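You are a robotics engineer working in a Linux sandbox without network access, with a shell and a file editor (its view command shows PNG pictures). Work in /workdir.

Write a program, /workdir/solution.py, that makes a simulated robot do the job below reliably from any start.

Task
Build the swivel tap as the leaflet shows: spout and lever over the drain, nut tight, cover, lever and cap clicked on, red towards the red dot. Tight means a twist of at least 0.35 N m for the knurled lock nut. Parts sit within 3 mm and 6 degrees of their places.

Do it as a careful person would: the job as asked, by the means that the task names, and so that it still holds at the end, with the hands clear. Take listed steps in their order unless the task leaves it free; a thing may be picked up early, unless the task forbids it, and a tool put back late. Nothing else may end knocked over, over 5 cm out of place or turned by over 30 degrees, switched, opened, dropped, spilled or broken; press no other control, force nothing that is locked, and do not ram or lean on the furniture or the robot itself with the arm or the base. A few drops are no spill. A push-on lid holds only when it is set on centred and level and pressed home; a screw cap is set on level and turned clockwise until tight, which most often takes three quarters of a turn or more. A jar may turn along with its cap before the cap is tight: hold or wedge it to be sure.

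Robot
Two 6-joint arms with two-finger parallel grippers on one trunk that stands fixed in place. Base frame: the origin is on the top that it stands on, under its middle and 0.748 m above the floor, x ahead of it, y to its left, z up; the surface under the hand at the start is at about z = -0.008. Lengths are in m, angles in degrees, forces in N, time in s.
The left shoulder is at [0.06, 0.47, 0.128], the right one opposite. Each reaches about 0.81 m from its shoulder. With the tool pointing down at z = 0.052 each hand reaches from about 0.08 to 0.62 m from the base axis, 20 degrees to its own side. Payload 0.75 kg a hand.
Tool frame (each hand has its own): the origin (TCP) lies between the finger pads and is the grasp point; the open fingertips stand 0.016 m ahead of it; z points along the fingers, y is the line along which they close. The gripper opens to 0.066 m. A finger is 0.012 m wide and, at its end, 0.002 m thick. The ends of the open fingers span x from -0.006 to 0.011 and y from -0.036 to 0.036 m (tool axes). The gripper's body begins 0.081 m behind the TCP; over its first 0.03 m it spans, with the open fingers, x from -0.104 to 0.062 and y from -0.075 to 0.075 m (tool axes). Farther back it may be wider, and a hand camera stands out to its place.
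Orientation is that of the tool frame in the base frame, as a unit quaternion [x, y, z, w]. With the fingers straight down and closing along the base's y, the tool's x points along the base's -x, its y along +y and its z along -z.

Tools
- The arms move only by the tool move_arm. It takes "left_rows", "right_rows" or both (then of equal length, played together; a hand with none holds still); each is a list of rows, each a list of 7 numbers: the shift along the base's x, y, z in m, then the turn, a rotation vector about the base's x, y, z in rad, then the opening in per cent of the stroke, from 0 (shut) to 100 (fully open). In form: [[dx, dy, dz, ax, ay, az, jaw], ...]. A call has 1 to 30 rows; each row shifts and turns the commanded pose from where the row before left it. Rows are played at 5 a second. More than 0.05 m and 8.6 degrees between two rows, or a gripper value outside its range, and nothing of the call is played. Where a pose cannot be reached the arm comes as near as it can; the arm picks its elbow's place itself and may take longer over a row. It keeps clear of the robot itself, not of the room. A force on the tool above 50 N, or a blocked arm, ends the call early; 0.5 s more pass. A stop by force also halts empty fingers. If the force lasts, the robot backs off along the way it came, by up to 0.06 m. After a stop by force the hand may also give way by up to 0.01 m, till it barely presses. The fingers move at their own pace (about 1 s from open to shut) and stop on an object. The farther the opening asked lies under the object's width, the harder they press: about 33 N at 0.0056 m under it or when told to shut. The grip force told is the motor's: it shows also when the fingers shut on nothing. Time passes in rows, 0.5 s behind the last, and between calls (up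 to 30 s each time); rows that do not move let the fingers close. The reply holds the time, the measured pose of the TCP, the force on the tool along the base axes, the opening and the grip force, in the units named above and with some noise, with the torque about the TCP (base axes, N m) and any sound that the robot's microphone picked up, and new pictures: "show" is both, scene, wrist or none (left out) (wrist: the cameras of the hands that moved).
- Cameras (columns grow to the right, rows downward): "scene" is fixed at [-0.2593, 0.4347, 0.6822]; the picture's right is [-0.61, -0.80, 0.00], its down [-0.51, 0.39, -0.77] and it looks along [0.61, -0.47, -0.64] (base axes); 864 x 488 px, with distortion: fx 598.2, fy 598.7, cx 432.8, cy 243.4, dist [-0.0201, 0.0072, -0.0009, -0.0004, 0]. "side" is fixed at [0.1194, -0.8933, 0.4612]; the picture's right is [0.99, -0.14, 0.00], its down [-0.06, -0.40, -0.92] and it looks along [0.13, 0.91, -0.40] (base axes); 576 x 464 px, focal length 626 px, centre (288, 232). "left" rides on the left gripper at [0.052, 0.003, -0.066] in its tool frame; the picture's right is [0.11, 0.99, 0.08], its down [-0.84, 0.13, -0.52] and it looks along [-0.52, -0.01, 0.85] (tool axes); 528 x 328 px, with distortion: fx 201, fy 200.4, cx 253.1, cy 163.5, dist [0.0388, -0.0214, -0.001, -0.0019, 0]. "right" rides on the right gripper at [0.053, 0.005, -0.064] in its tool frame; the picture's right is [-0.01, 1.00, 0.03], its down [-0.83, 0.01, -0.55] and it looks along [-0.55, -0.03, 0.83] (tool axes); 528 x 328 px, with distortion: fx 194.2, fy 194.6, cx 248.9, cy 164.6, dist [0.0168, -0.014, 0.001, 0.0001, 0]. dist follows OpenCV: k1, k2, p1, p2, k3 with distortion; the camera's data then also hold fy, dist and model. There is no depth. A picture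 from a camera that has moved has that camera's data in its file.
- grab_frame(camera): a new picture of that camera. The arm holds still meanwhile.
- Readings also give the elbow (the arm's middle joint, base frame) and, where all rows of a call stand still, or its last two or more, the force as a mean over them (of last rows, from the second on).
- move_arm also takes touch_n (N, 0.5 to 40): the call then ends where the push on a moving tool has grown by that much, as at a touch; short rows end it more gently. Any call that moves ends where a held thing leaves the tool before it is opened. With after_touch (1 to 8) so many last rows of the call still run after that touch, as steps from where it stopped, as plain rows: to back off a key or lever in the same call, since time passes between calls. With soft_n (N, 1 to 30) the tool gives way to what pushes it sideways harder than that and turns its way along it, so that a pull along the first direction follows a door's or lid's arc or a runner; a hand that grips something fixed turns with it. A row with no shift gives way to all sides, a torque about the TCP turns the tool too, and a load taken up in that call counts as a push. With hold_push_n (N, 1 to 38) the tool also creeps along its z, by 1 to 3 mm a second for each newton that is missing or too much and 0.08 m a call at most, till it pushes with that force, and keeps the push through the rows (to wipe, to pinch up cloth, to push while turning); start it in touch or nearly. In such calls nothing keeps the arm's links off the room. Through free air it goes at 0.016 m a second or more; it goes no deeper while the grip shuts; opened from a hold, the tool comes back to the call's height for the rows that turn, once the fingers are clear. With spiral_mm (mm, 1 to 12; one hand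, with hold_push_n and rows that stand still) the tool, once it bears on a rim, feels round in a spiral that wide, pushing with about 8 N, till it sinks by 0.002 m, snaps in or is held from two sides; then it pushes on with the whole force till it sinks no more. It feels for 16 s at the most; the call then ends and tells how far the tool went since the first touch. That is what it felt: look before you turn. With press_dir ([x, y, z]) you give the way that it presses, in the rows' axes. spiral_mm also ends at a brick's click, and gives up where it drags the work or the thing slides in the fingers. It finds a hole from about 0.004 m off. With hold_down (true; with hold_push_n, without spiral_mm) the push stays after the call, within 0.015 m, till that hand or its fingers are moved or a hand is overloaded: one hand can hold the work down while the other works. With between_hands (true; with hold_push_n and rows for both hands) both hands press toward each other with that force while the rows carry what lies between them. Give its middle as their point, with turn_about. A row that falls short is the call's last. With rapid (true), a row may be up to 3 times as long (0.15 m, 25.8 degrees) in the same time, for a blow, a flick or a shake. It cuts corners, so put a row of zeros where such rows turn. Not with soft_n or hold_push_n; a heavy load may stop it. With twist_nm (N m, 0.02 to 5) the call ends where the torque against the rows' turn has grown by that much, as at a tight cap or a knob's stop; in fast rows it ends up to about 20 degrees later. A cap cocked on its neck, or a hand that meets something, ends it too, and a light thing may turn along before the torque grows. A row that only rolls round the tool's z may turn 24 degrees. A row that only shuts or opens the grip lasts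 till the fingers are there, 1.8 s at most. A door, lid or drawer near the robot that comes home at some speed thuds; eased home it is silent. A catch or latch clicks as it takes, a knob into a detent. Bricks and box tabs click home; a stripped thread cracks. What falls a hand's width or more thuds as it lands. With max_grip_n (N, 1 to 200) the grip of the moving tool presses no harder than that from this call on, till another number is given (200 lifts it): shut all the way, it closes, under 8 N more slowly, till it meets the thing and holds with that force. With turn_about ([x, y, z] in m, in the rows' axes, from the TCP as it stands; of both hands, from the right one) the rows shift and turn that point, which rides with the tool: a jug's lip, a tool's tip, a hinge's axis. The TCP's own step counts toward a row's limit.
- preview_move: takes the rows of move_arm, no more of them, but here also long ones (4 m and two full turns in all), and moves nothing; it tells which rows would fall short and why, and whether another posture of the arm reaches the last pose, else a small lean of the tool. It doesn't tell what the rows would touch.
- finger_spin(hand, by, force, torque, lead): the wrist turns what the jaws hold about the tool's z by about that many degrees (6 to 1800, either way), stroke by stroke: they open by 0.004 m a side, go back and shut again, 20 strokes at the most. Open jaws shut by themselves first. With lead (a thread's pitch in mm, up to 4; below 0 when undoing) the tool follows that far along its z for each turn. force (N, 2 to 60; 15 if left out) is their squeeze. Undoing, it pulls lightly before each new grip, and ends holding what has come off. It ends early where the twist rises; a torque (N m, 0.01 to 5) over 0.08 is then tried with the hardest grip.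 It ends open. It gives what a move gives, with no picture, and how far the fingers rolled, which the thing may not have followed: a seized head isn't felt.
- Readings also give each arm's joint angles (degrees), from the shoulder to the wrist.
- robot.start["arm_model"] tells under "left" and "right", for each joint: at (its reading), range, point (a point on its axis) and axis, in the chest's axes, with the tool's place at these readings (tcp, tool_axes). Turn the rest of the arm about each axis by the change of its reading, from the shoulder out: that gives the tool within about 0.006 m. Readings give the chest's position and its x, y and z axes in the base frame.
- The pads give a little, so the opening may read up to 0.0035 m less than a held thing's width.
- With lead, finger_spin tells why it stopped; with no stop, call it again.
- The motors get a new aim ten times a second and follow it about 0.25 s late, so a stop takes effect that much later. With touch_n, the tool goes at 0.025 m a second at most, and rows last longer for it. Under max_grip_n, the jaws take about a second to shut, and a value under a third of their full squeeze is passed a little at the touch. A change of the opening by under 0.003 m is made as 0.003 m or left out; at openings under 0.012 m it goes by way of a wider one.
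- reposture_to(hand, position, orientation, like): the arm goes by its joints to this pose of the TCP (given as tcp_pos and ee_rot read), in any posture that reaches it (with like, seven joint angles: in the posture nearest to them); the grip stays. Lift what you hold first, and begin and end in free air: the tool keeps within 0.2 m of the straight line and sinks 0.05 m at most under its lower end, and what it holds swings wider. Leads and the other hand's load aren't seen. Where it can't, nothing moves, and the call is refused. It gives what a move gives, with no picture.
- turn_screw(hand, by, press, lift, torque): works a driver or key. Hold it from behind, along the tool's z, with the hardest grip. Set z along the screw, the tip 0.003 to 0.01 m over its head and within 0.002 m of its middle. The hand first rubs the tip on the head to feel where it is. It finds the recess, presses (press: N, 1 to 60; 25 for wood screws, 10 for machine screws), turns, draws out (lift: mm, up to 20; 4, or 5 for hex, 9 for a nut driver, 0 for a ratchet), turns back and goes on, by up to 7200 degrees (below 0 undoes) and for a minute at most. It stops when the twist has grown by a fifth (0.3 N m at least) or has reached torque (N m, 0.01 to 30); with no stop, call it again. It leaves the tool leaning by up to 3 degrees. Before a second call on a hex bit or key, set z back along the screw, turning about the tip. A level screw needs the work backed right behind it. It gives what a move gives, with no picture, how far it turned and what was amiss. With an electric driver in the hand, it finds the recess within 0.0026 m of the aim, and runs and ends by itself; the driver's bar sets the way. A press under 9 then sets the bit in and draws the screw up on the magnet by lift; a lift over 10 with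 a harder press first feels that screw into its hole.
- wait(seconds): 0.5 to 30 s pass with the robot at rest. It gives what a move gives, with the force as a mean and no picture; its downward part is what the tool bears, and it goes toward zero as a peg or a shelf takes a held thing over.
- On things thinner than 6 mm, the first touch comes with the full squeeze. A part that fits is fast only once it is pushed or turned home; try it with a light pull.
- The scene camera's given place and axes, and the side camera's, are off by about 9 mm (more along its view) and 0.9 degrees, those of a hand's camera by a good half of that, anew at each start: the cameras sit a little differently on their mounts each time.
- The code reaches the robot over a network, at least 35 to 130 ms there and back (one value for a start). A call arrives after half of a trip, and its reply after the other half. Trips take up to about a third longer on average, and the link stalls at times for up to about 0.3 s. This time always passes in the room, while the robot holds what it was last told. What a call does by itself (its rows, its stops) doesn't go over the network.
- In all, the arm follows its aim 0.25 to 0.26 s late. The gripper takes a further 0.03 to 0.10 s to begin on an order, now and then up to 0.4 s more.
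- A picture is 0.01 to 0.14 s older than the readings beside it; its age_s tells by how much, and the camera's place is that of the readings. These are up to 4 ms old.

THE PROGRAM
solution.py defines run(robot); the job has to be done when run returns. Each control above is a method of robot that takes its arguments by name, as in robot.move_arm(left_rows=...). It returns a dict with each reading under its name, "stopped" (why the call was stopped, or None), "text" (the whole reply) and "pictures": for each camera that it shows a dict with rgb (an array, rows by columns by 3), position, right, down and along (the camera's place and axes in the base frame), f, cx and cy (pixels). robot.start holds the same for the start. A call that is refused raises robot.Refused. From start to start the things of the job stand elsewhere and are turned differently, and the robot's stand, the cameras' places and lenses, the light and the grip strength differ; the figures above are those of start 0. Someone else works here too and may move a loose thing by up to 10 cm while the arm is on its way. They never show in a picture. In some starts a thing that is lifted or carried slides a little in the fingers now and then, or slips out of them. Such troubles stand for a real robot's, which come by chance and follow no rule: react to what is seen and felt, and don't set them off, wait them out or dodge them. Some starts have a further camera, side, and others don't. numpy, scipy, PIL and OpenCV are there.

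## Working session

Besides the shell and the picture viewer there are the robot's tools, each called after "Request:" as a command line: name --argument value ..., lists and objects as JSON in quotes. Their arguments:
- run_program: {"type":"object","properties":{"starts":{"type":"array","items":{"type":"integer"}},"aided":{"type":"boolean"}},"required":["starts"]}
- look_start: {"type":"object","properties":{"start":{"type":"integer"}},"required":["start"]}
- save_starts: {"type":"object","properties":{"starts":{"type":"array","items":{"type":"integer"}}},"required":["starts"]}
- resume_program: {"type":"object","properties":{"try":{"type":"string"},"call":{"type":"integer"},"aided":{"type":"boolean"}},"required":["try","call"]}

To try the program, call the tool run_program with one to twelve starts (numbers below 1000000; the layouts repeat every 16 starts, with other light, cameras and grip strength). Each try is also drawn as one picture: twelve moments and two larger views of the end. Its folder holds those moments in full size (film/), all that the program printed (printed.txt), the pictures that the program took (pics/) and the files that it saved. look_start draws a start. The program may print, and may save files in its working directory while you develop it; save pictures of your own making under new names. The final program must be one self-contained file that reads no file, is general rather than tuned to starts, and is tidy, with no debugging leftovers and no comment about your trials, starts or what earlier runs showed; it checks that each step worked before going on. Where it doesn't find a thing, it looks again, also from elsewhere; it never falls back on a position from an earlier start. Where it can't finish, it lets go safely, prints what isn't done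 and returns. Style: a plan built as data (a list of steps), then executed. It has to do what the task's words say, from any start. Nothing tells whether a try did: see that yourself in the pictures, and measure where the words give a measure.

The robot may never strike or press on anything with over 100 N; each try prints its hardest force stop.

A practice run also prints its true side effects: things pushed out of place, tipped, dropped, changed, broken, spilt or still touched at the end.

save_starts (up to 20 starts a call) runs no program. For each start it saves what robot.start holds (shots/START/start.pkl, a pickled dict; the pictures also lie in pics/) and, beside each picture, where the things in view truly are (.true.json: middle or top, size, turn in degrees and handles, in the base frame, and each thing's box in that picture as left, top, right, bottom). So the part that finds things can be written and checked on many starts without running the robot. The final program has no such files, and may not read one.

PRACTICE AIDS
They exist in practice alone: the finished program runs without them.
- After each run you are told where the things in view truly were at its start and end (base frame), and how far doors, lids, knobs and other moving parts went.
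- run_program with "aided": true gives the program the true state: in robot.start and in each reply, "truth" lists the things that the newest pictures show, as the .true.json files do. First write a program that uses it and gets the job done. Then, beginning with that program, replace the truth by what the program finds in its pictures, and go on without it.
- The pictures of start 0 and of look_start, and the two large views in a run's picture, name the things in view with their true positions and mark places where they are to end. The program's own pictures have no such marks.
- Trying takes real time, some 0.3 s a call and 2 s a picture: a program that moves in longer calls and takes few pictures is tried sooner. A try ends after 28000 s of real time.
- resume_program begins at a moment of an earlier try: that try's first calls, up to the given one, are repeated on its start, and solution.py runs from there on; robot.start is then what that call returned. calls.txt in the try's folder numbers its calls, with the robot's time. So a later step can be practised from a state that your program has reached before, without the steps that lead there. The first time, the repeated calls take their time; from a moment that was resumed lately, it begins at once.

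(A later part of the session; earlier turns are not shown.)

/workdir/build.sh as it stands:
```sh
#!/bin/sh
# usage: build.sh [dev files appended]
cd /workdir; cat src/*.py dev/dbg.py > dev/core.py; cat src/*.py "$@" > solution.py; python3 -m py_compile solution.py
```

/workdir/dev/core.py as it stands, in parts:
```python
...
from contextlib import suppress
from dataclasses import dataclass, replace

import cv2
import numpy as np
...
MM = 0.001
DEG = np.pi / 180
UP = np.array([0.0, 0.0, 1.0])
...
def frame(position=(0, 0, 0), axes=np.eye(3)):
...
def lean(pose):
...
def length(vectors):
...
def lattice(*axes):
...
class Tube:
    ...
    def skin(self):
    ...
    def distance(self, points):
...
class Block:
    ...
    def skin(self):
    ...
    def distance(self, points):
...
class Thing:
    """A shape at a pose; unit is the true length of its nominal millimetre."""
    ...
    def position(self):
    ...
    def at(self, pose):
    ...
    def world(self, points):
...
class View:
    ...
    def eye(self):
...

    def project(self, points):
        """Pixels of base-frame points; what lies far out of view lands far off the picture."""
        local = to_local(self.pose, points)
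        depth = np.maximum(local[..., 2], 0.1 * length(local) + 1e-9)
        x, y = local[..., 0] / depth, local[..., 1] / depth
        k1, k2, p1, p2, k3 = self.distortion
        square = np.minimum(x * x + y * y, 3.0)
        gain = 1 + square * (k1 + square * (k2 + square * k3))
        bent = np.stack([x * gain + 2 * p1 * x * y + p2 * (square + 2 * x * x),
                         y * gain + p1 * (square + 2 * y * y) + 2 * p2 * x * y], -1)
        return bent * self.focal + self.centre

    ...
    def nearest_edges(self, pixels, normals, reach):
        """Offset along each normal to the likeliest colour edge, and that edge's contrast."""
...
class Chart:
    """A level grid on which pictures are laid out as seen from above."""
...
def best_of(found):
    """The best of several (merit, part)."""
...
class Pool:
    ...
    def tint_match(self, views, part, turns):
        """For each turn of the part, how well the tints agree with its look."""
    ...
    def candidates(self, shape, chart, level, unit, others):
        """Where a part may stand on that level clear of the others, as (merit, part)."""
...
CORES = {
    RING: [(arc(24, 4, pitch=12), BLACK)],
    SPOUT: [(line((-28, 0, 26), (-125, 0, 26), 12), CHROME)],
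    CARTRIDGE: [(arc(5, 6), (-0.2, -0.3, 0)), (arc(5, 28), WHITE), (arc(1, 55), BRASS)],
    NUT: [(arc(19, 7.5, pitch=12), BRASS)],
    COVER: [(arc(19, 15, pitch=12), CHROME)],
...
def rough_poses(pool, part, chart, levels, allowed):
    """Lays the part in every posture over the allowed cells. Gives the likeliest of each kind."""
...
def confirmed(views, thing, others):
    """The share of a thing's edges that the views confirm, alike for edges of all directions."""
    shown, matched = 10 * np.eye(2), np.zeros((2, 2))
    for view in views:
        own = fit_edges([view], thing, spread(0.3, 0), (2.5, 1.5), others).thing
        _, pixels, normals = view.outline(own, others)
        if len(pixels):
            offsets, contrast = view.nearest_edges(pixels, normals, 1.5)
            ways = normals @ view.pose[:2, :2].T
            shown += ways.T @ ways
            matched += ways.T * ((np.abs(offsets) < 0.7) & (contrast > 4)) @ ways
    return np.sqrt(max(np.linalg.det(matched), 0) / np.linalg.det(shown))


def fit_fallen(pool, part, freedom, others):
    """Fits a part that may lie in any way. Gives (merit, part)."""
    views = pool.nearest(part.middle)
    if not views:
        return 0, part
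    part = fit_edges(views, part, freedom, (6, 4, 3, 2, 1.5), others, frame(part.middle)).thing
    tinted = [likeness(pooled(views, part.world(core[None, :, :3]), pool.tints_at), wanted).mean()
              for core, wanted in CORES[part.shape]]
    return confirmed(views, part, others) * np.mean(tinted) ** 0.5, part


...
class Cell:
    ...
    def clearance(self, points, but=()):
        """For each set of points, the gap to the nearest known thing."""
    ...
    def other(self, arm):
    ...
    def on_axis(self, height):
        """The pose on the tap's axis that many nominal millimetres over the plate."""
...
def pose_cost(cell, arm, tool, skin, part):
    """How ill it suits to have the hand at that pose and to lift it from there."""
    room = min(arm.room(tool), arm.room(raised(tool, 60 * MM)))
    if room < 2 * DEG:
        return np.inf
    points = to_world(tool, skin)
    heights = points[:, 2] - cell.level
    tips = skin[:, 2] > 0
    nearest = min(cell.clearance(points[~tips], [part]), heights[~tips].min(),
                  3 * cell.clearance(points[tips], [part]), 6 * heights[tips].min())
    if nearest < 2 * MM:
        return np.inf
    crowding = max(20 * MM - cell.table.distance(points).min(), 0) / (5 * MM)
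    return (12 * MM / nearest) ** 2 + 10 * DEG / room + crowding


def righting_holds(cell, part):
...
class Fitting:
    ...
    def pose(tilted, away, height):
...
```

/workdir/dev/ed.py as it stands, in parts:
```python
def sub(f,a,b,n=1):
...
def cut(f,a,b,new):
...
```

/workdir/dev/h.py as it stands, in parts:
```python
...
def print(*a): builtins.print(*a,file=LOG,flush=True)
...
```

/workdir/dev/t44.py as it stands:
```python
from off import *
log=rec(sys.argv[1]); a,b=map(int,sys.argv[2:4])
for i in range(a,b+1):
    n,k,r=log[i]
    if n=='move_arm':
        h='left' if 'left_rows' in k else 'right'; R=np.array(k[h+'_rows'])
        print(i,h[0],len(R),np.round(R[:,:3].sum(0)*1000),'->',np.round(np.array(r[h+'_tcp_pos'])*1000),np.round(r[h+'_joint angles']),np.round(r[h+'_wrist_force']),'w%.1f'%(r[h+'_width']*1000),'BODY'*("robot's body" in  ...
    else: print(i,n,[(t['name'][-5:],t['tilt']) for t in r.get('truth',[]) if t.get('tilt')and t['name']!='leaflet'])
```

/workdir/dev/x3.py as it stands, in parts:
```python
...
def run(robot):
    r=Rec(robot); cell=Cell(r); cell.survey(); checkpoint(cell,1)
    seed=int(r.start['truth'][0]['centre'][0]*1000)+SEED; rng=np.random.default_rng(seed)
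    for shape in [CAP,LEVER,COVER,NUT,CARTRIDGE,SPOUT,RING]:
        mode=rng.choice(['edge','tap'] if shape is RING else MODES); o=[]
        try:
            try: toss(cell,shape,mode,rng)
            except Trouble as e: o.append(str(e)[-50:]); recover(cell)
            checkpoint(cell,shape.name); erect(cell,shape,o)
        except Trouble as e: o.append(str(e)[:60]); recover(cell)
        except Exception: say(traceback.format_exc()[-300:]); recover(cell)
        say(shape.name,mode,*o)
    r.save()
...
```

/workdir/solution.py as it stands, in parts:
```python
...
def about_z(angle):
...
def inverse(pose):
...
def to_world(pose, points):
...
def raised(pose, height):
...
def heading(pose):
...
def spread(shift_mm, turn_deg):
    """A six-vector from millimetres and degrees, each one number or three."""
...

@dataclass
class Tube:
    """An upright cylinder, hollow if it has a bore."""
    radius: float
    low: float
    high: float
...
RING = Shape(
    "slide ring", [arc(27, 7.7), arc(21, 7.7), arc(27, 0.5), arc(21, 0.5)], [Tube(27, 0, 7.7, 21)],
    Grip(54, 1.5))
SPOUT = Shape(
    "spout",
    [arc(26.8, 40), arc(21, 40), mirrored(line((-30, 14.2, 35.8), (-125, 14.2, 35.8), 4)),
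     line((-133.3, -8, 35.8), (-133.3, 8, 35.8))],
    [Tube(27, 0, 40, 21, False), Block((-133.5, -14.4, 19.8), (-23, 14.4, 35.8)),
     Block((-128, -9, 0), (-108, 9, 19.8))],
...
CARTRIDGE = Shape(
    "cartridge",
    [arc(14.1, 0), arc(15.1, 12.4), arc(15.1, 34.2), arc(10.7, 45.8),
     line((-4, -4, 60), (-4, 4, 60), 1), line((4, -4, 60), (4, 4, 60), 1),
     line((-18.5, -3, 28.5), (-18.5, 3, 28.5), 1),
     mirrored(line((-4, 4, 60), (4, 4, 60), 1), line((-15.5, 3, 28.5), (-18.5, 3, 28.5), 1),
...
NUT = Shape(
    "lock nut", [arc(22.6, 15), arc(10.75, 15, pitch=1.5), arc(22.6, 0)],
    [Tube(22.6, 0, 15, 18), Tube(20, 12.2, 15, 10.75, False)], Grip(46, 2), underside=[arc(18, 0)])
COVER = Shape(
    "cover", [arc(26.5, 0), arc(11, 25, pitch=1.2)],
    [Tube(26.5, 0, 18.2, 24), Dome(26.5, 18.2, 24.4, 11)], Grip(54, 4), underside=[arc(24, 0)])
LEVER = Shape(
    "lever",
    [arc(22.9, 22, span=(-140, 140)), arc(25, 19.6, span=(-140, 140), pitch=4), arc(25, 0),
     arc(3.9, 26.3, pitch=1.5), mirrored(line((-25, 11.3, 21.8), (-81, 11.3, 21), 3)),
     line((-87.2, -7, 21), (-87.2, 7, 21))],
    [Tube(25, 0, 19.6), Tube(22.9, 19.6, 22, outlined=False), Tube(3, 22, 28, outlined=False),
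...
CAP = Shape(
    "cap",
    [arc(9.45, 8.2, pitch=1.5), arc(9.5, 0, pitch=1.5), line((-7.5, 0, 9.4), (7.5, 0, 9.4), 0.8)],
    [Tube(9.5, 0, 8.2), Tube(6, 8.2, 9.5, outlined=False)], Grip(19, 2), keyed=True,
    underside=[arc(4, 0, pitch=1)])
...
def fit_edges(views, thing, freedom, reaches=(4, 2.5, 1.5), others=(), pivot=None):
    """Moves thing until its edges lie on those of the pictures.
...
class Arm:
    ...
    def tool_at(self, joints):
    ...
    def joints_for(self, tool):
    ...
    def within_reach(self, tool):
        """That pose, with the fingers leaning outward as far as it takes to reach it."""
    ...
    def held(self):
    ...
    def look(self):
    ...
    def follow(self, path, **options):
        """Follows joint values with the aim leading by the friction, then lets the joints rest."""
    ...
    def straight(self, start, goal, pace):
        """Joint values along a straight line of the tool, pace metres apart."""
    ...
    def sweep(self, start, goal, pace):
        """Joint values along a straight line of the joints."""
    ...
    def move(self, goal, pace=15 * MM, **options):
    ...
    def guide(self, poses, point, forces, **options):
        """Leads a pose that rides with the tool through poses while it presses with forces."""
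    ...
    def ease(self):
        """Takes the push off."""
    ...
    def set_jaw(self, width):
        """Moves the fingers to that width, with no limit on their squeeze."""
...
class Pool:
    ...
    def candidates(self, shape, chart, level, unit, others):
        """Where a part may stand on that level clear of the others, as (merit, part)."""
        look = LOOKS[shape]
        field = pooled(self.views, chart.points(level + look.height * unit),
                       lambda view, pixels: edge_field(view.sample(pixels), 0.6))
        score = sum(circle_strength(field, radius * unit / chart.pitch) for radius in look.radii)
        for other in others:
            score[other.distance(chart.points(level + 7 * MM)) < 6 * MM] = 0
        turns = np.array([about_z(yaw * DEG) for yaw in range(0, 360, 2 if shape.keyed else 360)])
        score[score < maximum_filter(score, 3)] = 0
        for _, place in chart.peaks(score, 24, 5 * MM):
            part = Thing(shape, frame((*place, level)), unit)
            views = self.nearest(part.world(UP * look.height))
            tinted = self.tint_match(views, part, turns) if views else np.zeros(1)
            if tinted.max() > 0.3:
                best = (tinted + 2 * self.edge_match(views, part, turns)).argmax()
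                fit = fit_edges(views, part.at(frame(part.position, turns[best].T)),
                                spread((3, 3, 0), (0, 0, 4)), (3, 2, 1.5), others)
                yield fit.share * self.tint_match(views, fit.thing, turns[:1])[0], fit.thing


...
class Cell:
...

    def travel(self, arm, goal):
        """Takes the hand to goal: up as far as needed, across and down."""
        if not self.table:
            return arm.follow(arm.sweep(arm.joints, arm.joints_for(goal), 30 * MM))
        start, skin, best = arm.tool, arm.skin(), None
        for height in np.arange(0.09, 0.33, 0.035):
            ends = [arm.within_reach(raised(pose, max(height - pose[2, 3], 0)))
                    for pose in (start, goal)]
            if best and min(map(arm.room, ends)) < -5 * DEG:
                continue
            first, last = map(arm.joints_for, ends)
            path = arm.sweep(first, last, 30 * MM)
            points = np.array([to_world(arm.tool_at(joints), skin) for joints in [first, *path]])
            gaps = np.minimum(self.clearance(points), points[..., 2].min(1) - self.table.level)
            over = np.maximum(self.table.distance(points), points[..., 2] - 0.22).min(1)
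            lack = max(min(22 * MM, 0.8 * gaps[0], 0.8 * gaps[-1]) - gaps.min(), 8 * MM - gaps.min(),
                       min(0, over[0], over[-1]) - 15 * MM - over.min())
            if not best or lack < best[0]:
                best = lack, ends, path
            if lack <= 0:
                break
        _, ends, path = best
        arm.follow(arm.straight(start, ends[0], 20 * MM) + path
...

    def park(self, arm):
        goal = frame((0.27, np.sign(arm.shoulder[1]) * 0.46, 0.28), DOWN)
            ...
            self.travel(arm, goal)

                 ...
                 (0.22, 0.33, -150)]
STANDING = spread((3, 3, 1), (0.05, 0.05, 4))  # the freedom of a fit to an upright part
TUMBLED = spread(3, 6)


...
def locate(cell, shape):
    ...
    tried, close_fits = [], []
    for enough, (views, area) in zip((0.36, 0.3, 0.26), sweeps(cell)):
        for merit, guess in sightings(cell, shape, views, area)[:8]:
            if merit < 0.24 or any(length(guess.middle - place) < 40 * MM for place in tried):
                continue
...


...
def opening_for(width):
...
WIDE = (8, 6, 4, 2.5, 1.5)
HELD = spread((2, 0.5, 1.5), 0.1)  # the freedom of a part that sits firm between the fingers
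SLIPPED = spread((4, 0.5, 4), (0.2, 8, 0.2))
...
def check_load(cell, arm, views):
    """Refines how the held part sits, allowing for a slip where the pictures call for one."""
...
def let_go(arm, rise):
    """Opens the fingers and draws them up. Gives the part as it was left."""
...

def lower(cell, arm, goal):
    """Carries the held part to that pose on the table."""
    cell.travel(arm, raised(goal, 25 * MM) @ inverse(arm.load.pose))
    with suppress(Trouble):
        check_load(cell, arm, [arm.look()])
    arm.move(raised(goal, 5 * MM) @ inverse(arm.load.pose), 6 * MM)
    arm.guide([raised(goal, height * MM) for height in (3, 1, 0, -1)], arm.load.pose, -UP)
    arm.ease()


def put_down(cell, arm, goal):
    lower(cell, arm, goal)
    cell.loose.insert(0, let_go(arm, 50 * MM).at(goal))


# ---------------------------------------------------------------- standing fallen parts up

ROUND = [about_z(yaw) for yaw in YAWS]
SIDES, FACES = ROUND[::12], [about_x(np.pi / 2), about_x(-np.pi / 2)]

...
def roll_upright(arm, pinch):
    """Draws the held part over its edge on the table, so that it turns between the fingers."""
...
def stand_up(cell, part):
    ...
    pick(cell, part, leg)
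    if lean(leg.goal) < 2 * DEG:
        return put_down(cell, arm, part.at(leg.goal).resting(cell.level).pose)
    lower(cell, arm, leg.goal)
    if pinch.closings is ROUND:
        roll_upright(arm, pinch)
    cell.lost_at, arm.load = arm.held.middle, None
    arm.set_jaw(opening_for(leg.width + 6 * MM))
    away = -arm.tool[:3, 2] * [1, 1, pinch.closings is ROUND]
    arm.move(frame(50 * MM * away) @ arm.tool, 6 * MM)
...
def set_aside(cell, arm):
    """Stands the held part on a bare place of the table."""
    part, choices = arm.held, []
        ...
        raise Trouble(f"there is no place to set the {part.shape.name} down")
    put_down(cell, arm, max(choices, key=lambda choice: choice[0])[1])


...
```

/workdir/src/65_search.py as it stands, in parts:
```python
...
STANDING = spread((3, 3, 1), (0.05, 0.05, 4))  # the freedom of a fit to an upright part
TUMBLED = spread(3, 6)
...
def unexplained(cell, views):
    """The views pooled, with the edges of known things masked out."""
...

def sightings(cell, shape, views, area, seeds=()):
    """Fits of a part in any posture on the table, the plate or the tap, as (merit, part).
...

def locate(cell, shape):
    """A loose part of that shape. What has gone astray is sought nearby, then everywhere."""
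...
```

```bash
cd /workdir/dev; python3 - <<'E'
from ed import *
sub('58',"(contrast > 4)) @ ways","(contrast > max(4, 2 * view.grain))) @ ways")
sub('58',"""            ways = normals @ view.pose[:2, :2].T
            shown += ways.T @ ways
            matched += ways.T * ((np.abs(offsets) < 0.7) & (contrast > max(4, 2 * view.grain))) @ ways
""","""            ways = normals @ view.pose[:2, :2].T
            found = (np.abs(offsets) < 0.7) & (contrast > max(4, 2 * view.grain))
            shown += ways.T @ ways
            matched += ways[found].T @ ways[found]
""")
sub('58',"""    return confirmed(views, part, others) * np.mean(tinted) ** 0.5, part
""","""    if lean(part.pose) < 45 * DEG:
        tinted = pool.tint_match(views, part, np.eye(3)[None])
    return confirmed(views, part, others) * np.mean(tinted) ** 0.5, part
""")
sub('30',"""    def project(self, points):
""","""    @cached_property
    def grain(self):
        \"\"\"The contrast of the edges that show where there are none.\"\"\"
        pixels = lattice(np.arange(10, 500, 20), np.arange(10, 300, 20))
        contrast = self.nearest_edges(pixels, np.tile([0.6, 0.8], (len(pixels), 1)), 1.5)[1]
        return np.percentile(contrast, 60)

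    def project(self, points):
""")
sub('10',"from dataclasses import dataclass, replace\n","from dataclasses import dataclass, replace\nfrom functools import cached_property\n")
cut('65','def sightings','def locate','''def plausibility(cell, part):
    """Parts mostly land on their feet on the bare table, and never inside one another."""
    core = part.world(np.vstack([core[:, :3] for core, _ in CORES[part.shape]]))
    if any(other.distance(core).min() < 0 for other in cell.loose):
        return 0
    on_feet = 1.2 if part.upright else 1 + 0.05 * (lean(part.pose) < 15 * DEG)
    if length((part.position - cell.plate.position)[:2]) < 6 * MM:
        return 0.8 * on_feet
    over_plate = cell.plate.distance(core * [1, 1, 0] + cell.plate.position * UP) < 3 * MM
    clutter = (over_plate | (cell.table.distance(core) < 10 * MM)).mean()
    levels = [cell.level, cell.plate.position[2]][:1 + over_plate.any()]
    afloat = np.abs(part.skin()[:, 2].min() - levels).min()
    return on_feet * (1 - 0.3 * clutter) / (1 + (afloat / (20 * MM)) ** 2)


def sightings(cell, shape, views, area, seeds=()):
    """Fits of a part in any posture on the table, the plate or the tap, as (merit, part)."""
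    if not views:
        return []
    pool, chart = unexplained(cell, views), Chart(*area, 2 * MM)
    part, levels = Thing(shape, frame(), cell.plate.unit), [cell.level, cell.plate.position[2]]
    points = chart.points(levels[1] + 4 * MM)
    allowed = (cell.table.distance(points) > -20 * MM) & (cell.clearance(points[..., None, :]) > 0)
    seeds = [*seeds, *rough_poses(pool, part, chart, levels, allowed)]
    if length(chart.places - cell.plate.position[:2]).min() < 30 * MM:
        seeds += [part.at(cell.on_axis(height)) for height in range(36, 156, 6)
                  if cell.on_axis(height)[2, 3] < cell.top + 5 * MM]
    fits = [fit_fallen(pool, seed, TUMBLED, cell.things) for seed in seeds]
    for level in levels:
        _, seed = best_of(pool.candidates(shape, chart, level, part.unit, cell.things + cell.stand))
        fits += [fit_fallen(pool, seed, STANDING, cell.things)] if seed else []
    return sorted(((merit * plausibility(cell, laid), laid) for merit, laid in fits),
                  key=lambda each: -each[0])


''')
sub('77',"""    if nearest < 2 * MM:
        return np.inf
    crowding = max(20 * MM - cell.table.distance(points).min(), 0) / (5 * MM)
""","""    crowding = max(20 * MM - cell.table.distance(points).min(), 0) / (5 * MM)
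    if nearest < 2 * MM or crowding > 7:
        return np.inf
""")
E
cat ed.py; grep -n "def locate" ../src/65_search.py
cd ..; ./build.sh dev/dbg.py dev/h.py dev/x3.py; cd dev
export OMP_NUM_THREADS=1; (python3 t46.py '043_start[25]' m > /tmp/a.txt 2>&1 &  python3 t46.py '043_start[19]*' m2 > /tmp/b.txt 2>&1; wait); cat /tmp/a.txt /tmp/b.txt | sed 's/np.float64//g; s/ [0-9]*s$//'
```

```text
def sub(f,a,b,n=1):
    import glob
    f=glob.glob(f'/workdir/src/{f}*')[0] if '/' not in f else '/workdir/'+f
    s=open(f).read(); assert s.count(a)>=1,(f,a); open(f,'w').write(s.replace(a,b) if n==0 else s.replace(a,b,n))
def cut(f,a,b,new):
    import glob
    f=glob.glob(f'/workdir/src/{f}*')[0]; s=open(f).read(); i=s.index(a); j=s.index(b,i+1) if b else len(s)
    open(f,'w').write(s[:i]+new+s[j:])
73:def locate(cell, shape):
2_93 cap 0.74 lean 0 low 2 flip ((0.19), 96) TRUE d4 t0
2_121 lever 0.20 lean 0 low 0 flip ((0.11), 172) TRUE d376 t90
2_154 lever 0.20 lean 172 low -4 flip ((0.0), 6) TRUE d570 t90
2_162 lever 0.20 lean 89 low -2 flip ((0.12), 10) TRUE d377 t90
2_170 lever 0.21 lean 98 low -0 flip TRUE d246 t90
2_176 lever 0.13 lean 0 low 1 flip TRUE d434 t90
2_205 lever 0.19 lean 101 low 9 flip TRUE d380 t90
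2_209 lever 0.20 lean 0 low -1 flip TRUE d380 t90
2_216 lever 0.16 lean 14 low 3 flip ((0.06), 178) TRUE d512 t90
2_252 cover 0.52 lean 179 low 1 flip ((0.43), 0) TRUE d96 t72
2_291 cover 0.46 lean 91 low 0 flip ((0.34), 93) TRUE d6 t90
2_328 cover 0.73 lean 1 low 0 flip ((0.3), 173) TRUE d4 t0
2_355 lock nut 0.46 lean 179 low 4 flip ((0.4), 2) TRUE d79 t85
2_392 lock nut 0.47 lean 179 low 3 flip ((0.43), 0) TRUE d3 t180
2_432 lock nut 0.48 lean 179 low 2 flip ((0.41), 0) TRUE d46 t72
2_469 lock nut 0.78 lean 0 low 2 flip ((0.42), 177) TRUE d5 t0
2_497 cartridge 0.77 lean 89 low 0 flip ((0.18), 3) TRUE d5 t90
2_542 spout 0.67 lean 0 low 0 flip ((0.48), 180) TRUE d9 t0
5_96 cap 0.55 lean 177 low -1 flip ((0.39), 48) TRUE d97 t96
5_103 cap 0.25 lean 160 low 2 flip ((0.14), 30) TRUE d280 t96
5_136 cap 0.27 lean 100 low 14 flip ((0.24), 151) 
5_146 cap 0.29 lean 53 low 9 flip 
5_203 lever 0.54 lean 174 low -3 flip ((0.42), 0) 
5_240 lever 0.78 lean 0 low 2 flip ((0.45), 170) 
5_269 cover 0.51 lean 176 low 2 flip ((0.45), 0) 
5_304 cover 0.81 lean 0 low 2 flip ((0.35), 176) 
5_330 lock nut 0.82 lean 0 low 2 flip ((0.49), 174) 
5_368 cartridge 0.65 lean 90 low 1 flip ((0.25), 169) 
5_403 cartridge 0.48 lean 92 low 5 flip ((0.21), 0) 
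5_441 cartridge 0.85 lean 0 low 1 flip ((0.24), 176) 
5_468 spout 0.53 lean 90 low 5 flip ((0.34), 90) 
5_505 spout 0.33 lean 90 low 3 flip ((0.23), 172) 
5_537 spout 0.20 lean 4 low -8 flip 
5_542 spout 0.19 lean 93 low -3 flip ((0.11), 86) 
12_98 cap 0.15 lean 177 low 14 flip ((0.12), 14) TRUE d149 t90
12_131 cap 0.25 lean 164 low 1 flip TRUE d261 t90
12_140 cap 0.29 lean 49 low -5 flip ((0.29), 174) TRUE d9 t90
12_200 lever 0.36 lean 174 low -3 flip ((0.31), 14) TRUE d14 t176
12_246 cover 0.40 lean 179 low 0 flip ((0.31), 0) TRUE d7 t180
12_281 cover 0.24 lean 85 low -4 flip ((0.1), 164) TRUE d150 t90
12_288 cover 0.18 lean 50 low -3 flip ((0.17), 52) TRUE d5 t90
12_295 cover 0.28 lean 97 low 2 flip TRUE d152 t90
12_349 lock nut 0.75 lean 0 low 1 flip ((0.4), 176) TRUE d5 t0
12_375 cartridge 0.57 lean 83 low -0 flip ((0.19), 0) TRUE d10 t85
12_418 spout 0.43 lean 7 low 2 flip ((0.36), 176) TRUE d12 t3
12_451 spout 0.42 lean 90 low 0 flip ((0.23), 175) TRUE d17 t90
12_484 spout 0.44 lean 89 low -1 flip ((0.24), 0) TRUE d16 t90
12_515 spout 0.47 lean 90 low 1 flip ((0.22), 7) TRUE d16 t90
9_117 cap 0.29 lean 148 low -2 flip ((0.23), 162) TRUE d424 t90
9_125 cap 0.27 lean 161 low 2 flip ((0.08), 20) TRUE d312 t90
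9_186 lever 0.29 lean 93 low 2 flip ((0.19), 0) TRUE d15 t90
9_219 lever 0.15 lean 0 low 9 flip TRUE d448 t90
9_262 cover 0.70 lean 1 low -1 flip ((0.28), 170) TRUE d4 t0
```

```bash
cd /workdir/dev; python3 - <<'E'
from ed import *
sub('65',"fit_fallen(pool, seed, STANDING, cell.things)","fit_fallen(pool, seed, SLIDING, cell.things)")
sub('65',"(0.36, 0.3, 0.26)","(0.33, 0.3, 0.26)")
sub('65',"merit < 0.24","merit < 0.22")
sub('65',"STANDING = spread((3, 3, 1), (0.05, 0.05, 4))  # the freedom of a fit to an upright part\nTUMBLED = spread(3, 6)\n","TUMBLED = spread(3, 6)  # the freedom of a fit to a part that may lie in any way\n")
sub('75',"HELD = spread(","STANDING = spread((3, 3, 1), (0.05, 0.05, 4))  # the freedom of a fit to an upright part\nHELD = spread(")
sub('57',"""                fit = fit_edges(views, part.at(frame(part.position, turns[best].T)),
                                spread((3, 3, 0), (0, 0, 4)), (3, 2, 1.5), others)
""","""                fit = fit_edges(views, part.at(frame(part.position, turns[best].T)), SLIDING,
                                (3, 2, 1.5), others)
""")
sub('57',"\n\n\n@dataclass\nclass Look:","\nSLIDING = spread((3, 3, 0), (0, 0, 4))  # the freedom of a fit to a part on a known level\n\n\n@dataclass\nclass Look:")
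cut('60','    def travel','    def park','''    def lack_of_room(self, arm, path):
        """By how much the hand comes too near to things along these joint values."""
        skin = arm.skin()
        points = np.array([to_world(arm.tool_at(joints), skin) for joints in path])
        gaps = np.minimum(self.clearance(points), points[..., 2].min(1) - self.table.level)
        over = np.maximum(self.table.distance(points), points[..., 2] - 0.22).min(1)
        return max(min(22 * MM, 0.8 * gaps[0], 0.8 * gaps[-1]) - gaps.min(), 8 * MM - gaps.min(),
                   min(0, over[0], over[-1]) - 15 * MM - over.min())

    def travel(self, arm, goal):
        """Takes the hand to goal: up as far as needed, across and down.

        Where the direct way is barred, the arm swings round before or after it stretches.
        """
        if not self.table:
            return arm.follow(arm.sweep(arm.joints, arm.joints_for(goal), 30 * MM))
        start, best = arm.tool, None
        for route, height in itertools.product(range(3), np.arange(0.09, 0.33, 0.035)):
            ends = [arm.within_reach(raised(pose, max(height - pose[2, 3], 0)))
                    for pose in (start, goal)]
            if best and min(map(arm.room, ends)) < -5 * DEG:
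                continue
            first, last = map(arm.joints_for, ends)
            corner = [[], [np.r_[last[0], first[1:]]], [np.r_[first[0], last[1:]]]][route]
            stops = [first, *corner, last]
            path = sum((arm.sweep(a, b, 30 * MM) for a, b in zip(stops, stops[1:])), [])
            lack = self.lack_of_room(arm, [first, *path])
            if not best or lack < best[0] - 3 * MM * bool(route):
                best = lack, ends, path
            if best[0] <= 0:
                break
        _, ends, path = best
        arm.follow(arm.straight(start, ends[0], 20 * MM) + path
                   + arm.straight(ends[1], goal, 20 * MM))

    def back_away(self, arm):
        """Lifts a hand that is too near the robot itself the way that gives it the most room."""
        def room(tool):
            return min(thing.distance(to_world(tool, arm.skin())).min() for thing in self.stand)

        if room(arm.tool) < 10 * MM:
            goals = [frame(30 * MM * way) @ arm.tool for way in lattice((-1, 0, 1), (-1, 0, 1), [1])]
            arm.move(max(goals, key=lambda goal: room(goal) + min(arm.room(goal), 0)))

''')
sub('90',"            arm.ease()\n","            arm.ease()\n            cell.back_away(arm)\n")
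E
cd ..; ./build.sh dev/dbg.py dev/h.py dev/x3.py; echo "SEED=1" >> solution.py; rm -f runs/04[0-2]*/rec.pkl; df -h . | tail -1
```

```text
/dev/vda        252G  6.4G   75G   8% /
```

Request:
run_program --starts '[1,3,7,10,13,14]' --aided true

```text
start 1: the program ran to its end; ended at 1733 s after 518 calls; force stops 0; side effects: none; picture: runs/044_start1/film.png
truly, at the start (base frame, m): slide ring middle [0.295, 0.434, -0.002], turned 24.0 degrees; chrome spout middle [0.385, -0.091, 0.014], turned 172.0 degrees; slide ring middle [0.068, 0.179, -0.002], turned 104.0 degrees; tap cartridge middle [0.311, 0.25, 0.025], turned -107.0 degrees; knurled lock nut middle [0.23, -0.33, 0.001], turned 120.0 degrees; dome cover middle [0.113, -0.305, 0.006], turned -176.0 degrees; tap lever middle [0.438, 0.23, 0.008], turned -57.0 degrees; index cap middle [0.205, -0.036, -0.002], turned 56.0 degrees; plumbing toolbox lid middle [0.711, 0.508, 0.172], turned to -0.0 degrees (shut 0.0, open 105.0); duct tape middle [0.566, -0.433, 0.019], turned -115.0 degrees; plumbing toolbox middle [0.712, 0.508, 0.059], turned -96.0 degrees
truly, at the end (base frame, m): slide ring middle [0.295, 0.434, -0.002], turned 24.0 degrees; chrome spout middle [0.395, -0.181, 0.017], turned 20.0 degrees; slide ring middle [0.294, -0.001, 0.004], turned -28.0 degrees; tap cartridge middle [0.262, -0.189, 0.025], turned -176.0 degrees; knurled lock nut middle [0.313, -0.077, 0.001], turned 48.0 degrees; dome cover middle [0.413, -0.374, 0.006], turned 40.0 degrees; tap lever middle [0.37, -0.003, 0.008], turned 145.0 degrees; leaflet middle [0.651, 0.002, 0.124], turned -96.0 degrees; duct tape middle [0.566, -0.433, 0.019], turned -115.0 degrees
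truly, parts that move: plumbing toolbox lid turns from 0 (shut) to 105 (open) degrees: -0 at the start, -0 to -0 on the way, -0 at the end
cap flip 98:175/180 the right arm cannot reach [ 0.377 -0.287 -0.005]
lever side 153:0/0
cover flip 184:179/180 221:0/0
lock nut edge 246:0/0
cartridge edge 279:90/90 299:0/0
spout side 371:173/90 408:91/90 442:89/90 477:90/90
slide ring edge 518:0/0

start 3: the program ran to its end; ended at 1099 s after 349 calls; force stops 0; side effects: none; picture: runs/044_start3/film.png
truly, at the start (base frame, m): slide ring middle [0.087, 0.131, -0.003], turned -87.0 degrees; chrome spout middle [0.255, 0.269, 0.015], turned 82.0 degrees; slide ring middle [0.122, 0.328, -0.003], turned 150.0 degrees; tap cartridge middle [0.085, 0.048, 0.025], turned 111.0 degrees; knurled lock nut middle [0.096, -0.2, 0.001], turned 50.0 degrees; dome cover middle [0.297, -0.337, 0.006], turned -138.0 degrees; tap lever middle [0.233, -0.233, 0.008], turned 33.0 degrees; index cap middle [0.166, -0.314, -0.002], turned 146.0 degrees; leaflet middle [0.549, -0.109, 0.131], turned -81.0 degrees; plumbing toolbox lid middle [0.616, 0.42, 0.171], turned to -0.0 degrees (shut 0.0, open 105.0)
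truly, at the end (base frame, m): 
truly, parts that move: plumbing toolbox lid turns from 0 (shut) to 105 (open) degrees: -0 at the start, -0 to -0 on the way, -0 at the end
cap flip 98:178/None the right arm cannot reach [ 0.36  -0.193  0.002]
lever flip 148:176/None 186:1/0
cover flip 212:164/None the fingers do not get down beside the cover
lock nut flip 261:0/None
cartridge flip 290:90/None 307:0/None
spout side 337:1/None
slide ring edge 349:0/None

start 7: the program ran to its end; ended at 1139 s after 343 calls; force stops 0; side effects: none; picture: runs/044_start7/film.png
truly, at the start (base frame, m): slide ring middle [0.397, 0.024, -0.004], turned -178.0 degrees; chrome spout middle [0.278, 0.315, 0.012], turned -13.0 degrees; slide ring middle [0.039, 0.285, -0.004], turned -24.0 degrees; tap cartridge middle [0.293, -0.056, 0.021], turned -111.0 degrees; knurled lock nut middle [0.273, -0.177, -0.001], turned -94.0 degrees; dome cover middle [0.352, -0.368, 0.004], turned 136.0 degrees; tap lever middle [0.363, -0.132, 0.006], turned -110.0 degrees; index cap middle [0.098, -0.213, -0.003], turned -48.0 degrees; leaflet middle [0.588, -0.016, 0.119], turned -98.0 degrees; plumbing toolbox lid middle [0.578, 0.479, 0.154], turned to -0.0 degrees (shut 0.0, open 105.0)
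truly, at the end (base frame, m): 
truly, parts that move: plumbing toolbox lid turns from 0 (shut) to 105 (open) degrees: -0 at the start, -0 to -0 on the way, -0 at the end
cap edge the cap is not where it was seen 87:0/None
lever flip 118:0/None
cover flip 152:179/None 192:1/None
lock nut flip 229:1/0
cartridge flip 260:91/None 301:0/None
spout flip 331:0/None
slide ring edge 343:0/None

start 10: the program ran to its end; ended at 1397 s after 444 calls; force stops 1, the hardest at 62 N; side effects: none; picture: runs/044_start10/film.png
truly, at the start (base frame, m): slide ring middle [0.186, 0.22, -0.005], turned 97.0 degrees; chrome spout middle [0.416, 0.19, 0.01], turned -88.0 degrees; slide ring middle [0.348, 0.388, -0.005], turned -43.0 degrees; tap cartridge middle [0.106, -0.229, 0.02], turned 123.0 degrees; knurled lock nut middle [0.298, -0.164, -0.001], turned 41.0 degrees; dome cover middle [0.289, -0.239, 0.003], turned 167.0 degrees; tap lever middle [0.388, -0.297, 0.005], turned 77.0 degrees; index cap middle [0.2, -0.189, -0.004], turned -71.0 degrees; leaflet middle [0.594, -0.092, 0.126], turned -100.0 degrees
truly, at the end (base frame, m): 
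truly, parts that move: plumbing toolbox lid turns from 0 (shut) to 105 (open) degrees: -0 at the start, -0 to -0 on the way, -0 at the end
cap flip 109:175/None stopped in row 19 (right hand): the force on the tool passed
lever flip 174:174/None the right arm cannot reach [ 0.376 -0.137  0.23 ]
cover flip 220:0/None
lock nut flip 249:178/None 293:89/None 314:0/0
cartridge edge 346:90/None 364:0/None
spout flip 394:178/None 432:1/None
slide ring tap 444:0/None

start 13: the program ran to its end; ended at 1636 s after 470 calls; force stops 0; side effects: none; picture: runs/044_start13/film.png
truly, at the start (base frame, m): slide ring middle [0.18, 0.024, -0.004], turned 6.0 degrees; chrome spout middle [0.338, 0.231, 0.012], turned 177.0 degrees; slide ring middle [0.17, 0.187, -0.004], turned -39.0 degrees; tap cartridge middle [0.206, -0.499, 0.022], turned -99.0 degrees; knurled lock nut middle [0.441, -0.067, 0.0], turned -15.0 degrees; dome cover middle [0.022, -0.266, 0.004], turned -49.0 degrees; tap lever middle [0.342, -0.256, 0.006], turned -160.0 degrees; index cap middle [0.187, -0.294, -0.003], turned 104.0 degrees; leaflet middle [0.6, -0.111, 0.123], turned -96.0 degrees; plumbing toolbox lid middle [0.576, 0.373, 0.148], turned to -0.0 degrees (shut 0.0, open 105.0); plumbing toolbox middle [0.577, 0.373, 0.05], turned -107.0 degrees
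truly, at the end (base frame, m): slide ring middle [0.216, -0.012, 0.004], turned 9.0 degrees; chrome spout middle [0.474, 0.172, 0.011], turned -104.0 degrees; slide ring middle [0.17, 0.187, -0.004], turned -39.0 degrees; tap cartridge middle [0.206, -0.499, 0.022], turned -99.0 degrees; knurled lock nut middle [0.265, 0.012, 0.0], turned -116.0 degrees; dome cover middle [0.245, -0.256, 0.004], turned -82.0 degrees; tap lever middle [0.361, -0.296, 0.006], turned -156.0 degrees; index cap middle [0.429, -0.301, -0.003], turned -72.0 degrees; leaflet middle [0.6, -0.111, 0.123], turned -96.0 degrees; duct tape middle [0.592, -0.598, 0.015], turned 137.0 degrees
truly, parts that move: plumbing toolbox lid turns from 0 (shut) to 105 (open) degrees: -0 at the start, -0 to -0 on the way, -0 at the end
cap side 94:0/0
lever flip 125:177/176 163:0/0
cover flip 192:179/180 231:89/90 270:1/0
lock nut flip 308:1/0
cartridge flip no toss 314:0/0
spout side 345:90/90 379:90/90 416:177/178 451:178/178 no hand can stand the spout up from where it lies
slide ring edge 470:0/0

start 14: the program ran to its end; ended at 1652 s after 500 calls; force stops 0; side effects: none; picture: runs/044_start14/film.png
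truly, at the start (base frame, m): slide ring middle [0.271, 0.302, 0.001], turned 94.0 degrees; chrome spout middle [0.218, 0.174, 0.017], turned 82.0 degrees; slide ring middle [0.136, 0.056, 0.001], turned -43.0 degrees; tap cartridge middle [0.261, -0.322, 0.027], turned 85.0 degrees; knurled lock nut middle [0.209, -0.283, 0.004], turned 178.0 degrees; dome cover middle [0.194, -0.17, 0.009], turned 54.0 degrees; tap lever middle [0.347, -0.206, 0.011], turned -50.0 degrees; index cap middle [0.286, -0.355, 0.001], turned 126.0 degrees; leaflet middle [0.572, -0.017, 0.137], turned -87.0 degrees
truly, at the end (base frame, m): slide ring middle [0.271, 0.302, 0.001], turned 94.0 degrees; chrome spout middle [0.212, 0.197, 0.017], turned 89.0 degrees; slide ring middle [0.222, 0.048, 0.001], turned -142.0 degrees; tap cartridge middle [0.255, 0.101, 0.027], turned 104.0 degrees; knurled lock nut middle [0.352, -0.189, 0.004], turned 139.0 degrees; dome cover middle [0.346, 0.101, 0.009], turned -149.0 degrees; tap lever middle [0.333, -0.31, 0.011], turned -148.0 degrees; index cap middle [0.381, -0.308, 0.006], turned 21.0 degrees; leaflet middle [0.572, -0.017, 0.137], turned -87.0 degrees
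truly, parts that move: plumbing toolbox lid turns from 0 (shut) to 105 (open) degrees: -0 at the start, -0 to -0 on the way, -0 at the end
cap flip 182:66/90 the fingers do not get down beside the cap
lever side 236:175/None 277:0/None
cover edge 307:177/None 343:0/0
lock nut edge 371:158/157 411:0/None
cartridge edge 442:0/0
spout edge 470:3/0 486:0/0
slide ring edge 500:0/0
```

```bash
cd /workdir; cat > dev/L.py <<'E'
import re,sys
s,a,b=sys.argv[1:]
for l in open(f'/workdir/runs/{s}/log.txt'):
    m=re.match(r'\s*\[(\d+)\]',l)
    if m and int(a)<=int(m.group(1))<=int(b): print(l.rstrip()[:190])
E
python3 dev/L.py 044_start1 360 478; python3 dev/L.py 044_start13 340 452; cd dev; python3 t44.py 044_start1 417 430; python3 L.py 044_start10 100 135; python3 t44.py 044_start10 118 132
```

```text
[363] guess 0.351 [ 0.4374 -0.3387  0.0251] 169
[371] close 0.32 [ 0.5097 -0.3075  0.041 ] 173 true-est [-68.  47. -60.] yaw 87 tilt 90
[371] RIGHT spout right 52.9 173 6.65 68 112
[373] measure spout [4.7 -3.7 -10.8 | -3.8 6.5 -2.2] 0.42/219 lean 169.3 true-est [-72.  51. -49.] yaw 90 tilt 90
[375] measure spout [2.7 1.5 0.1 | -2.7 0.3 0.0] 0.33/210 lean 169.0 true-est [-75.  50. -49.] yaw 90 tilt 90
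[383] closed [0.6 0.7 0.4 | 0.1 -0.3 0.0] r w36.4 g33 F[1. 0. 1.]
[387]   own spout [-0.8 -3.7 0.4 | 0.1 -0.0 -0.1] 0.26/126 lean 112.7 true-est [-112.  -15.  -69.] yaw 122 tilt 156
[387]   firm spout [-0.7 -3.9 0.3 | -0.1 0.1 -0.1] 0.28/131 lean 112.7 true-est [-112.  -15.  -69.] yaw 122 tilt 156
[387] load spout [-0.7 -3.9 0.3 | -0.1 0.1 -0.1] 0.28/131 lean 112.7 true-est [-112.  -15.  -69.] yaw 122 tilt 156 r w36.2 g33 F[-7. -2. -4.]
[400] guess 0.455 [ 0.3504 -0.164   0.0168] 89.8
[408] close 0.676 [ 0.4185 -0.1339  0.0193] 91 true-est [-61.  29. -38.] yaw 90 tilt 90
[408] RIGHT spout right 19.1 91 15.6 66 24
[410] measure spout [0.2 -0.4 -0.9 | 0.5 -4.2 0.4] 0.82/153 lean 90.9 true-est [-62.  29. -37.] yaw 90 tilt 90
[412] measure spout [3.6 -0.5 -1.4 | 0.0 -1.7 -0.3] 0.74/129 lean 90.7 true-est [-65.  30. -36.] yaw 90 tilt 90
[417] closed [0.1 0.7 0.6 | 0.1 -0.1 -0.2] r w17.5 g33 F[-3. -2. -0.]
[434] guess 0.453 [ 0.3345 -0.3095  0.0136] 92.2
[442] close 0.673 [ 0.2674 -0.3616  0.0197] 89.2 true-est [ 67.  -9. -39.] yaw 91 tilt 90
[442] RIGHT spout right 17.8 89.2 3.79 62 28
[444] measure spout [2.1 0.1 -0.9 | -1.6 0.7 0.1] 0.73/142 lean 90.4 true-est [ 65.  -9. -38.] yaw 91 tilt 90
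[446] measure spout [-2.8 -0.6 1.1 | 0.5 0.6 -0.2] 0.70/131 lean 89.6 true-est [ 67.  -9. -39.] yaw 91 tilt 90
[451] closed [-0.1 0.1 -0.0 | 0.1 -0.1 0.1] r w17.5 g33 F[-1. -1.  0.]
[469] guess 0.519 [ 0.4264 -0.1905  0.0136] 89.9
[477] close 0.63 [ 0.452  -0.1215  0.0198] 90.1 true-est [-63. -21. -39.] yaw 91 tilt 90
[477] RIGHT spout right 23.2 90.1 4.75 62 28
[345] close 0.397 [0.2116 0.3076 0.0205] 89.7 true-est [ 61.   1. -39.] yaw -91 tilt 90
[345] RIGHT spout left 16.9 89.7 4.18 62 28
[347] measure spout [1.3 1.4 -4.6 | 5.3 4.5 -0.3] 0.80/120 lean 91.9 true-est [ 59.  -1. -35.] yaw -91 tilt 90
[349] measure spout [-2.1 2.2 3.5 | 0.8 -2.4 -0.5] 0.73/94 lean 93.8 true-est [ 62.  -3. -38.] yaw -91 tilt 90
[354] closed [-0.1 0.6 -0.2 | 0.2 0.0 -0.1] l w16.4 g33 F[ 1. -1. -1.]
[371] guess 0.464 [0.297  0.2437 0.0159] 89.8
[379] close 0.376 [0.2811 0.1775 0.0202] 89.6 true-est [-40.  49. -39.] yaw -90 tilt 90
[379] RIGHT spout left 16.8 89.6 3.44 62 28
[381] measure spout [-0.3 -0.0 -2.9 | -3.8 1.3 -1.3] 0.69/131 lean 91.1 true-est [-40.  49. -36.] yaw -89 tilt 90
[383] measure spout [3.0 -8.8 -4.6 | -4.4 -0.5 1.6] 0.81/107 lean 90.9 true-est [-43.  58. -32.] yaw -90 tilt 90
[389] closed [0.6 -0.5 0.6 | -0.2 -0.2 0.1] l w16.0 g33 F[ 1. -1.  1.]
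[408] guess 0.694 [0.3684 0.2504 0.0099] 178
[416] close 0.508 [0.4118 0.2014 0.0349] 177 true-est [-72.  78. -46.] yaw 180 tilt 178
[416] RIGHT spout left 71.6 177 27.5 71 84
[419] measure spout [1.4 0.0 -0.9 | -0.5 0.3 0.8] 0.76/230 lean 177.2 true-est [-73.  78. -45.] yaw 179 tilt 178
[421] measure spout [0.1 0.0 -0.1 | -0.3 -0.3 -0.0] 0.73/188 lean 176.8 true-est [-73.  78. -45.] yaw 179 tilt 178
[426] closed [0.3 -0.6 0.9 | -0.4 -0.0 0.1] l w30.8 g34 F[-0. -1.  0.]
[430]   own spout [-1.1 -0.3 -0.5 | 0.1 0.1 0.1] 0.81/113 lean 85.0 true-est [ 55.  32. -28.] yaw -3 tilt 85
[430] load spout [-1.2 -0.3 -0.4 | 0.2 0.1 0.1] 0.80/113 lean 85.0 true-est [ 55.  32. -28.] yaw -3 tilt 85 l w30.8 g33 F[ 1. -2. -2.]
[444] guess 0.752 [0.4904 0.1692 0.0117] 0
[451] close 0.661 [0.4255 0.1853 0.0343] 178 true-est [100. -26. -45.] yaw -180 tilt 178
417 r 2 [0. 0. 0.] -> [ 381. -165.   19.] [41. 30.  0. 88.  5. 69. 34.] [-3. -2. -0.] w17.5 
418 r 6 [-0. -0. 25.] -> [ 380. -166.   34.] [41. 29.  0. 86.  5. 73. 35.] [-1. -0. -6.] w17.5 
419 r 30 [-69. -93.  72.] -> [ 314. -256.  112.] [ 16.   9.   0. 114.  42.  81. 102.] [ 5.  2. -6.] w17.5 
420 r 21 [-16. -28. -55.] -> [ 295. -284.   61.] [  2.  13.   0. 137.  68.  73. 126.] [-3.  0. -6.] w17.5 
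421 grab_frame [('spout', 24), ('x cap', 180)]
422 r 7 [  1.   0. -20.] -> [ 297. -284.   41.] [  2.  17.   0. 138.  70.  72. 120.] [-1. -0. -6.] w17.5 
423 r 4 [ 0. -0. -9.] -> [ 296. -284.   36.] [  2.  18.   0. 138.  70.  71. 119.] [-3.  0. -1.] w17.5 
424 r 4 [-1.  1.  4.] -> [ 296. -284.   36.] [  2.  18.   0. 138.  70.  71. 119.] [-1.  0. -6.] w17.5 
425 r 2 [0. 0. 0.] -> [ 295. -284.   36.] [  2.  18.   0. 138.  70.  71. 119.] [-2.  0. -8.] w38.9 
426 r 11 [  9. -45.  -0.] -> [ 306. -329.   37.] [ -7.  19.   0. 135.  62.  76. 118.] [-1.  0. -5.] w38.9 
427 r 10 [ 0. -0. 60.] -> [ 307. -329.   98.] [ -7.   8.   0. 134.  60.  82. 130.] [ 1.  0. -5.] w66.1 
428 r 30 [  0.  65. 111.] -> [ 310. -266.  205.] [ 38.  -6.   0. 101.   2.  86. 106.] [ 0.  0. -3.] w65.9 
429 r 5 [2. 2. 3.] -> [ 311. -262.  212.] [ 40.  -6.   0. 100.  -0.  86. 105.] [ 0. -1. -2.] w65.9 
430 grab_frame [('spout', 90), ('x cap', 180)]
[100] close 0.435 [ 0.3424 -0.1184  0.0003] 175 true-est [-1. -3. -8.] yaw 129 tilt 180
[100] guess 0.224 [ 0.4803 -0.1986 -0.0017] 109
[109] close 0.435 [ 0.3424 -0.1184  0.0003] 175 true-est [-1. -3. -8.] yaw 129 tilt 180
[109] RIGHT cap right 30.1 175 20.8 43 112
[113] measure cap [1.9 0.8 3.3 | -2.5 1.7 -0.2] 0.80/89 lean 175.9 true-est [ -3.  -3. -12.] yaw 129 tilt 180
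[115] measure cap [-0.7 -0.2 -1.6 | 1.9 0.4 0.1] 0.79/89 lean 177.3 true-est [ -3.  -3. -10.] yaw 129 tilt 180
[123] closed [1.3 -0.0 -0.2 | 0.2 -0.4 -0.1] r w16.2 g31 F[-2. -2. -0.]
[127]   own cap [-0.4 -0.2 3.1 | 0.0 0.0 0.0] 0.87/55 lean 112.7 true-est [  3.  -2. -16.] yaw 168 tilt 114
[127] load cap [-0.5 -0.2 3.2 | -114.4 30.6 49.7] 0.89/55 lean 112.7 true-est [  3.  -2. -16.] yaw 19 tilt 114 r w16.2 g31 F[ 0. -1. -1.]
   [128]>> stopped in row 19 (right hand): the force on the tool passed its limit at 62 N (the readings are from after the stop); the commanded pose is now the measured one
118 r 5 [ 1. -0. -9.] -> [ 350. -122.   12.] [  48.   43.    0.   68.    4.   91. -152.] [1. 1. 0.] w33.9 
119 r 3 [ 0. -1. -3.] -> [ 350. -123.   12.] [  48.   43.    0.   68.    4.   91. -152.] [-1. -2.  1.] w33.9 
120 r 3 [ 0. -0. -1.] -> [ 350. -123.   10.] [  48.   44.    0.   68.    4.   91. -152.] [-4. -3.  0.] w33.9 
121 r 3 [-0.  0. -0.] -> [ 350. -124.   10.] [  48.   44.    0.   68.    4.   91. -152.] [-4. -5.  0.] w33.9 
122 r 3 [-0.  1. -0.] -> [ 351. -122.    9.] [  48.   44.    0.   68.    4.   91. -152.] [-3. -3.  1.] w33.9 
123 r 2 [0. 0. 0.] -> [ 351. -123.    9.] [  48.   44.    0.   68.    4.   91. -152.] [-2. -2. -0.] w16.2 
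124 r 6 [-0. -0. 25.] -> [ 350. -123.   30.] [  48.   42.    0.   67.    4.   94. -151.] [ 1.  1. -2.] w16.2 
125 r 30 [-146.  -27.   60.] -> [ 208. -149.   93.] [ 86.  14.   0. 108. -39.  80. -70.] [ 1.  6. -1.] w16.2 
126 r 12 [-25.  -4. -51.] -> [ 181. -156.   45.] [ 94.  16.   0. 122. -50.  68. -45.] [ 0. -1. -1.] w16.2 
127 grab_frame [('x cap', 114)]
128 r 29 [-15.   9. -29.] -> [ 166. -149.   41.] [106.  22.   0. 137. -85.  73.  71.] [-1.  0.  3.] w16.2 
129 l 4 [-0. -0.  0.] -> [270. 459. 281.] [  3. -27.   0. 106.   0. 101.   3.] [-1.  0. -1.] w65.9 
130 l 2 [0. 0. 0.] -> [270. 459. 281.] [  3. -27.   0. 106.   0. 101.   3.] [-1.  1. -1.] w65.9 
131 l 4 [-0.  0. -0.] -> [270. 459. 281.] [  3. -27.   0. 106.   0. 101.   3.] [-1.  0. -2.] w65.9 
132 r 4 [0. 0. 0.] -> [ 166. -148.   40.] [106.  22.   0. 137. -85.  72.  70.] [ 0. -0. -0.] w16.2 
```

```bash
cd /workdir/dev; python3 - <<'E'
from ed import *
sub('60',"min(map(arm.room, ends)) < -5 * DEG","min(map(arm.room, ends)) < -3 * DEG")
sub('65',"""    on_feet = 1.2 if part.upright else 1 + 0.05 * (lean(part.pose) < 15 * DEG)
""","""    tilt = lean(part.pose)
    steady = 1.2 if part.upright else 1 + 0.05 * (tilt < 15 * DEG) - 0.25 * np.sin(2 * tilt) ** 2
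""")
sub('65',"on_feet","steady",0)
cut('75','def lower',None,'''def lower(cell, arm, goal):
    """Carries the held part to that pose on the table, give or take a turn about its axis."""
    cell.travel(arm, raised(goal, 25 * MM) @ inverse(arm.load.pose))
    before = arm.load.pose
    with suppress(Trouble):
        check_load(cell, arm, [arm.look()])
    goal = goal @ frame(axes=about_z(heading(inverse(before) @ arm.load.pose)))
    arm.move(raised(goal, 5 * MM) @ inverse(arm.load.pose), 6 * MM)
    arm.guide([raised(goal, height * MM) for height in (3, 1, 0, -1)], arm.load.pose, -UP)
    arm.ease()
    return goal


def put_down(cell, arm, goal):
    goal = lower(cell, arm, goal)
    cell.loose.insert(0, let_go(arm, 50 * MM).at(goal))


''')
cut('77','    if lean(leg.goal) < 2 * DEG:','    away = ','''    lower(cell, arm, leg.goal)
    if pinch.closings is ROUND and lean(leg.goal) > 2 * DEG:
        roll_upright(arm, pinch)
    cell.lost_at, arm.load = arm.held.middle, None
    arm.set_jaw(opening_for(leg.width + 25 * MM))
''')
sub('90','''    put_down(cell, arm, max(choices, key=lambda choice: choice[0])[1])
''','''    lower(cell, arm, max(choices, key=lambda choice: choice[0])[1])
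    cell.lost_at = let_go(arm, 50 * MM).middle
''')
sub('90','"""Stands the held part on a bare place of the table."""','"""Stands the held part on a bare place of the table, where it is to be looked at afresh."""')
sub('dev/x3.py',"[CAP,LEVER,COVER,NUT,CARTRIDGE,SPOUT,RING]","PARTS")
E
cd ..; ./build.sh dev/dbg.py dev/h.py dev/x3.py; echo "SEED=1; PARTS=[SPOUT,CAP,LEVER]; MODES=['side','side','flip']" >> solution.py
```

```text
(no output)
```

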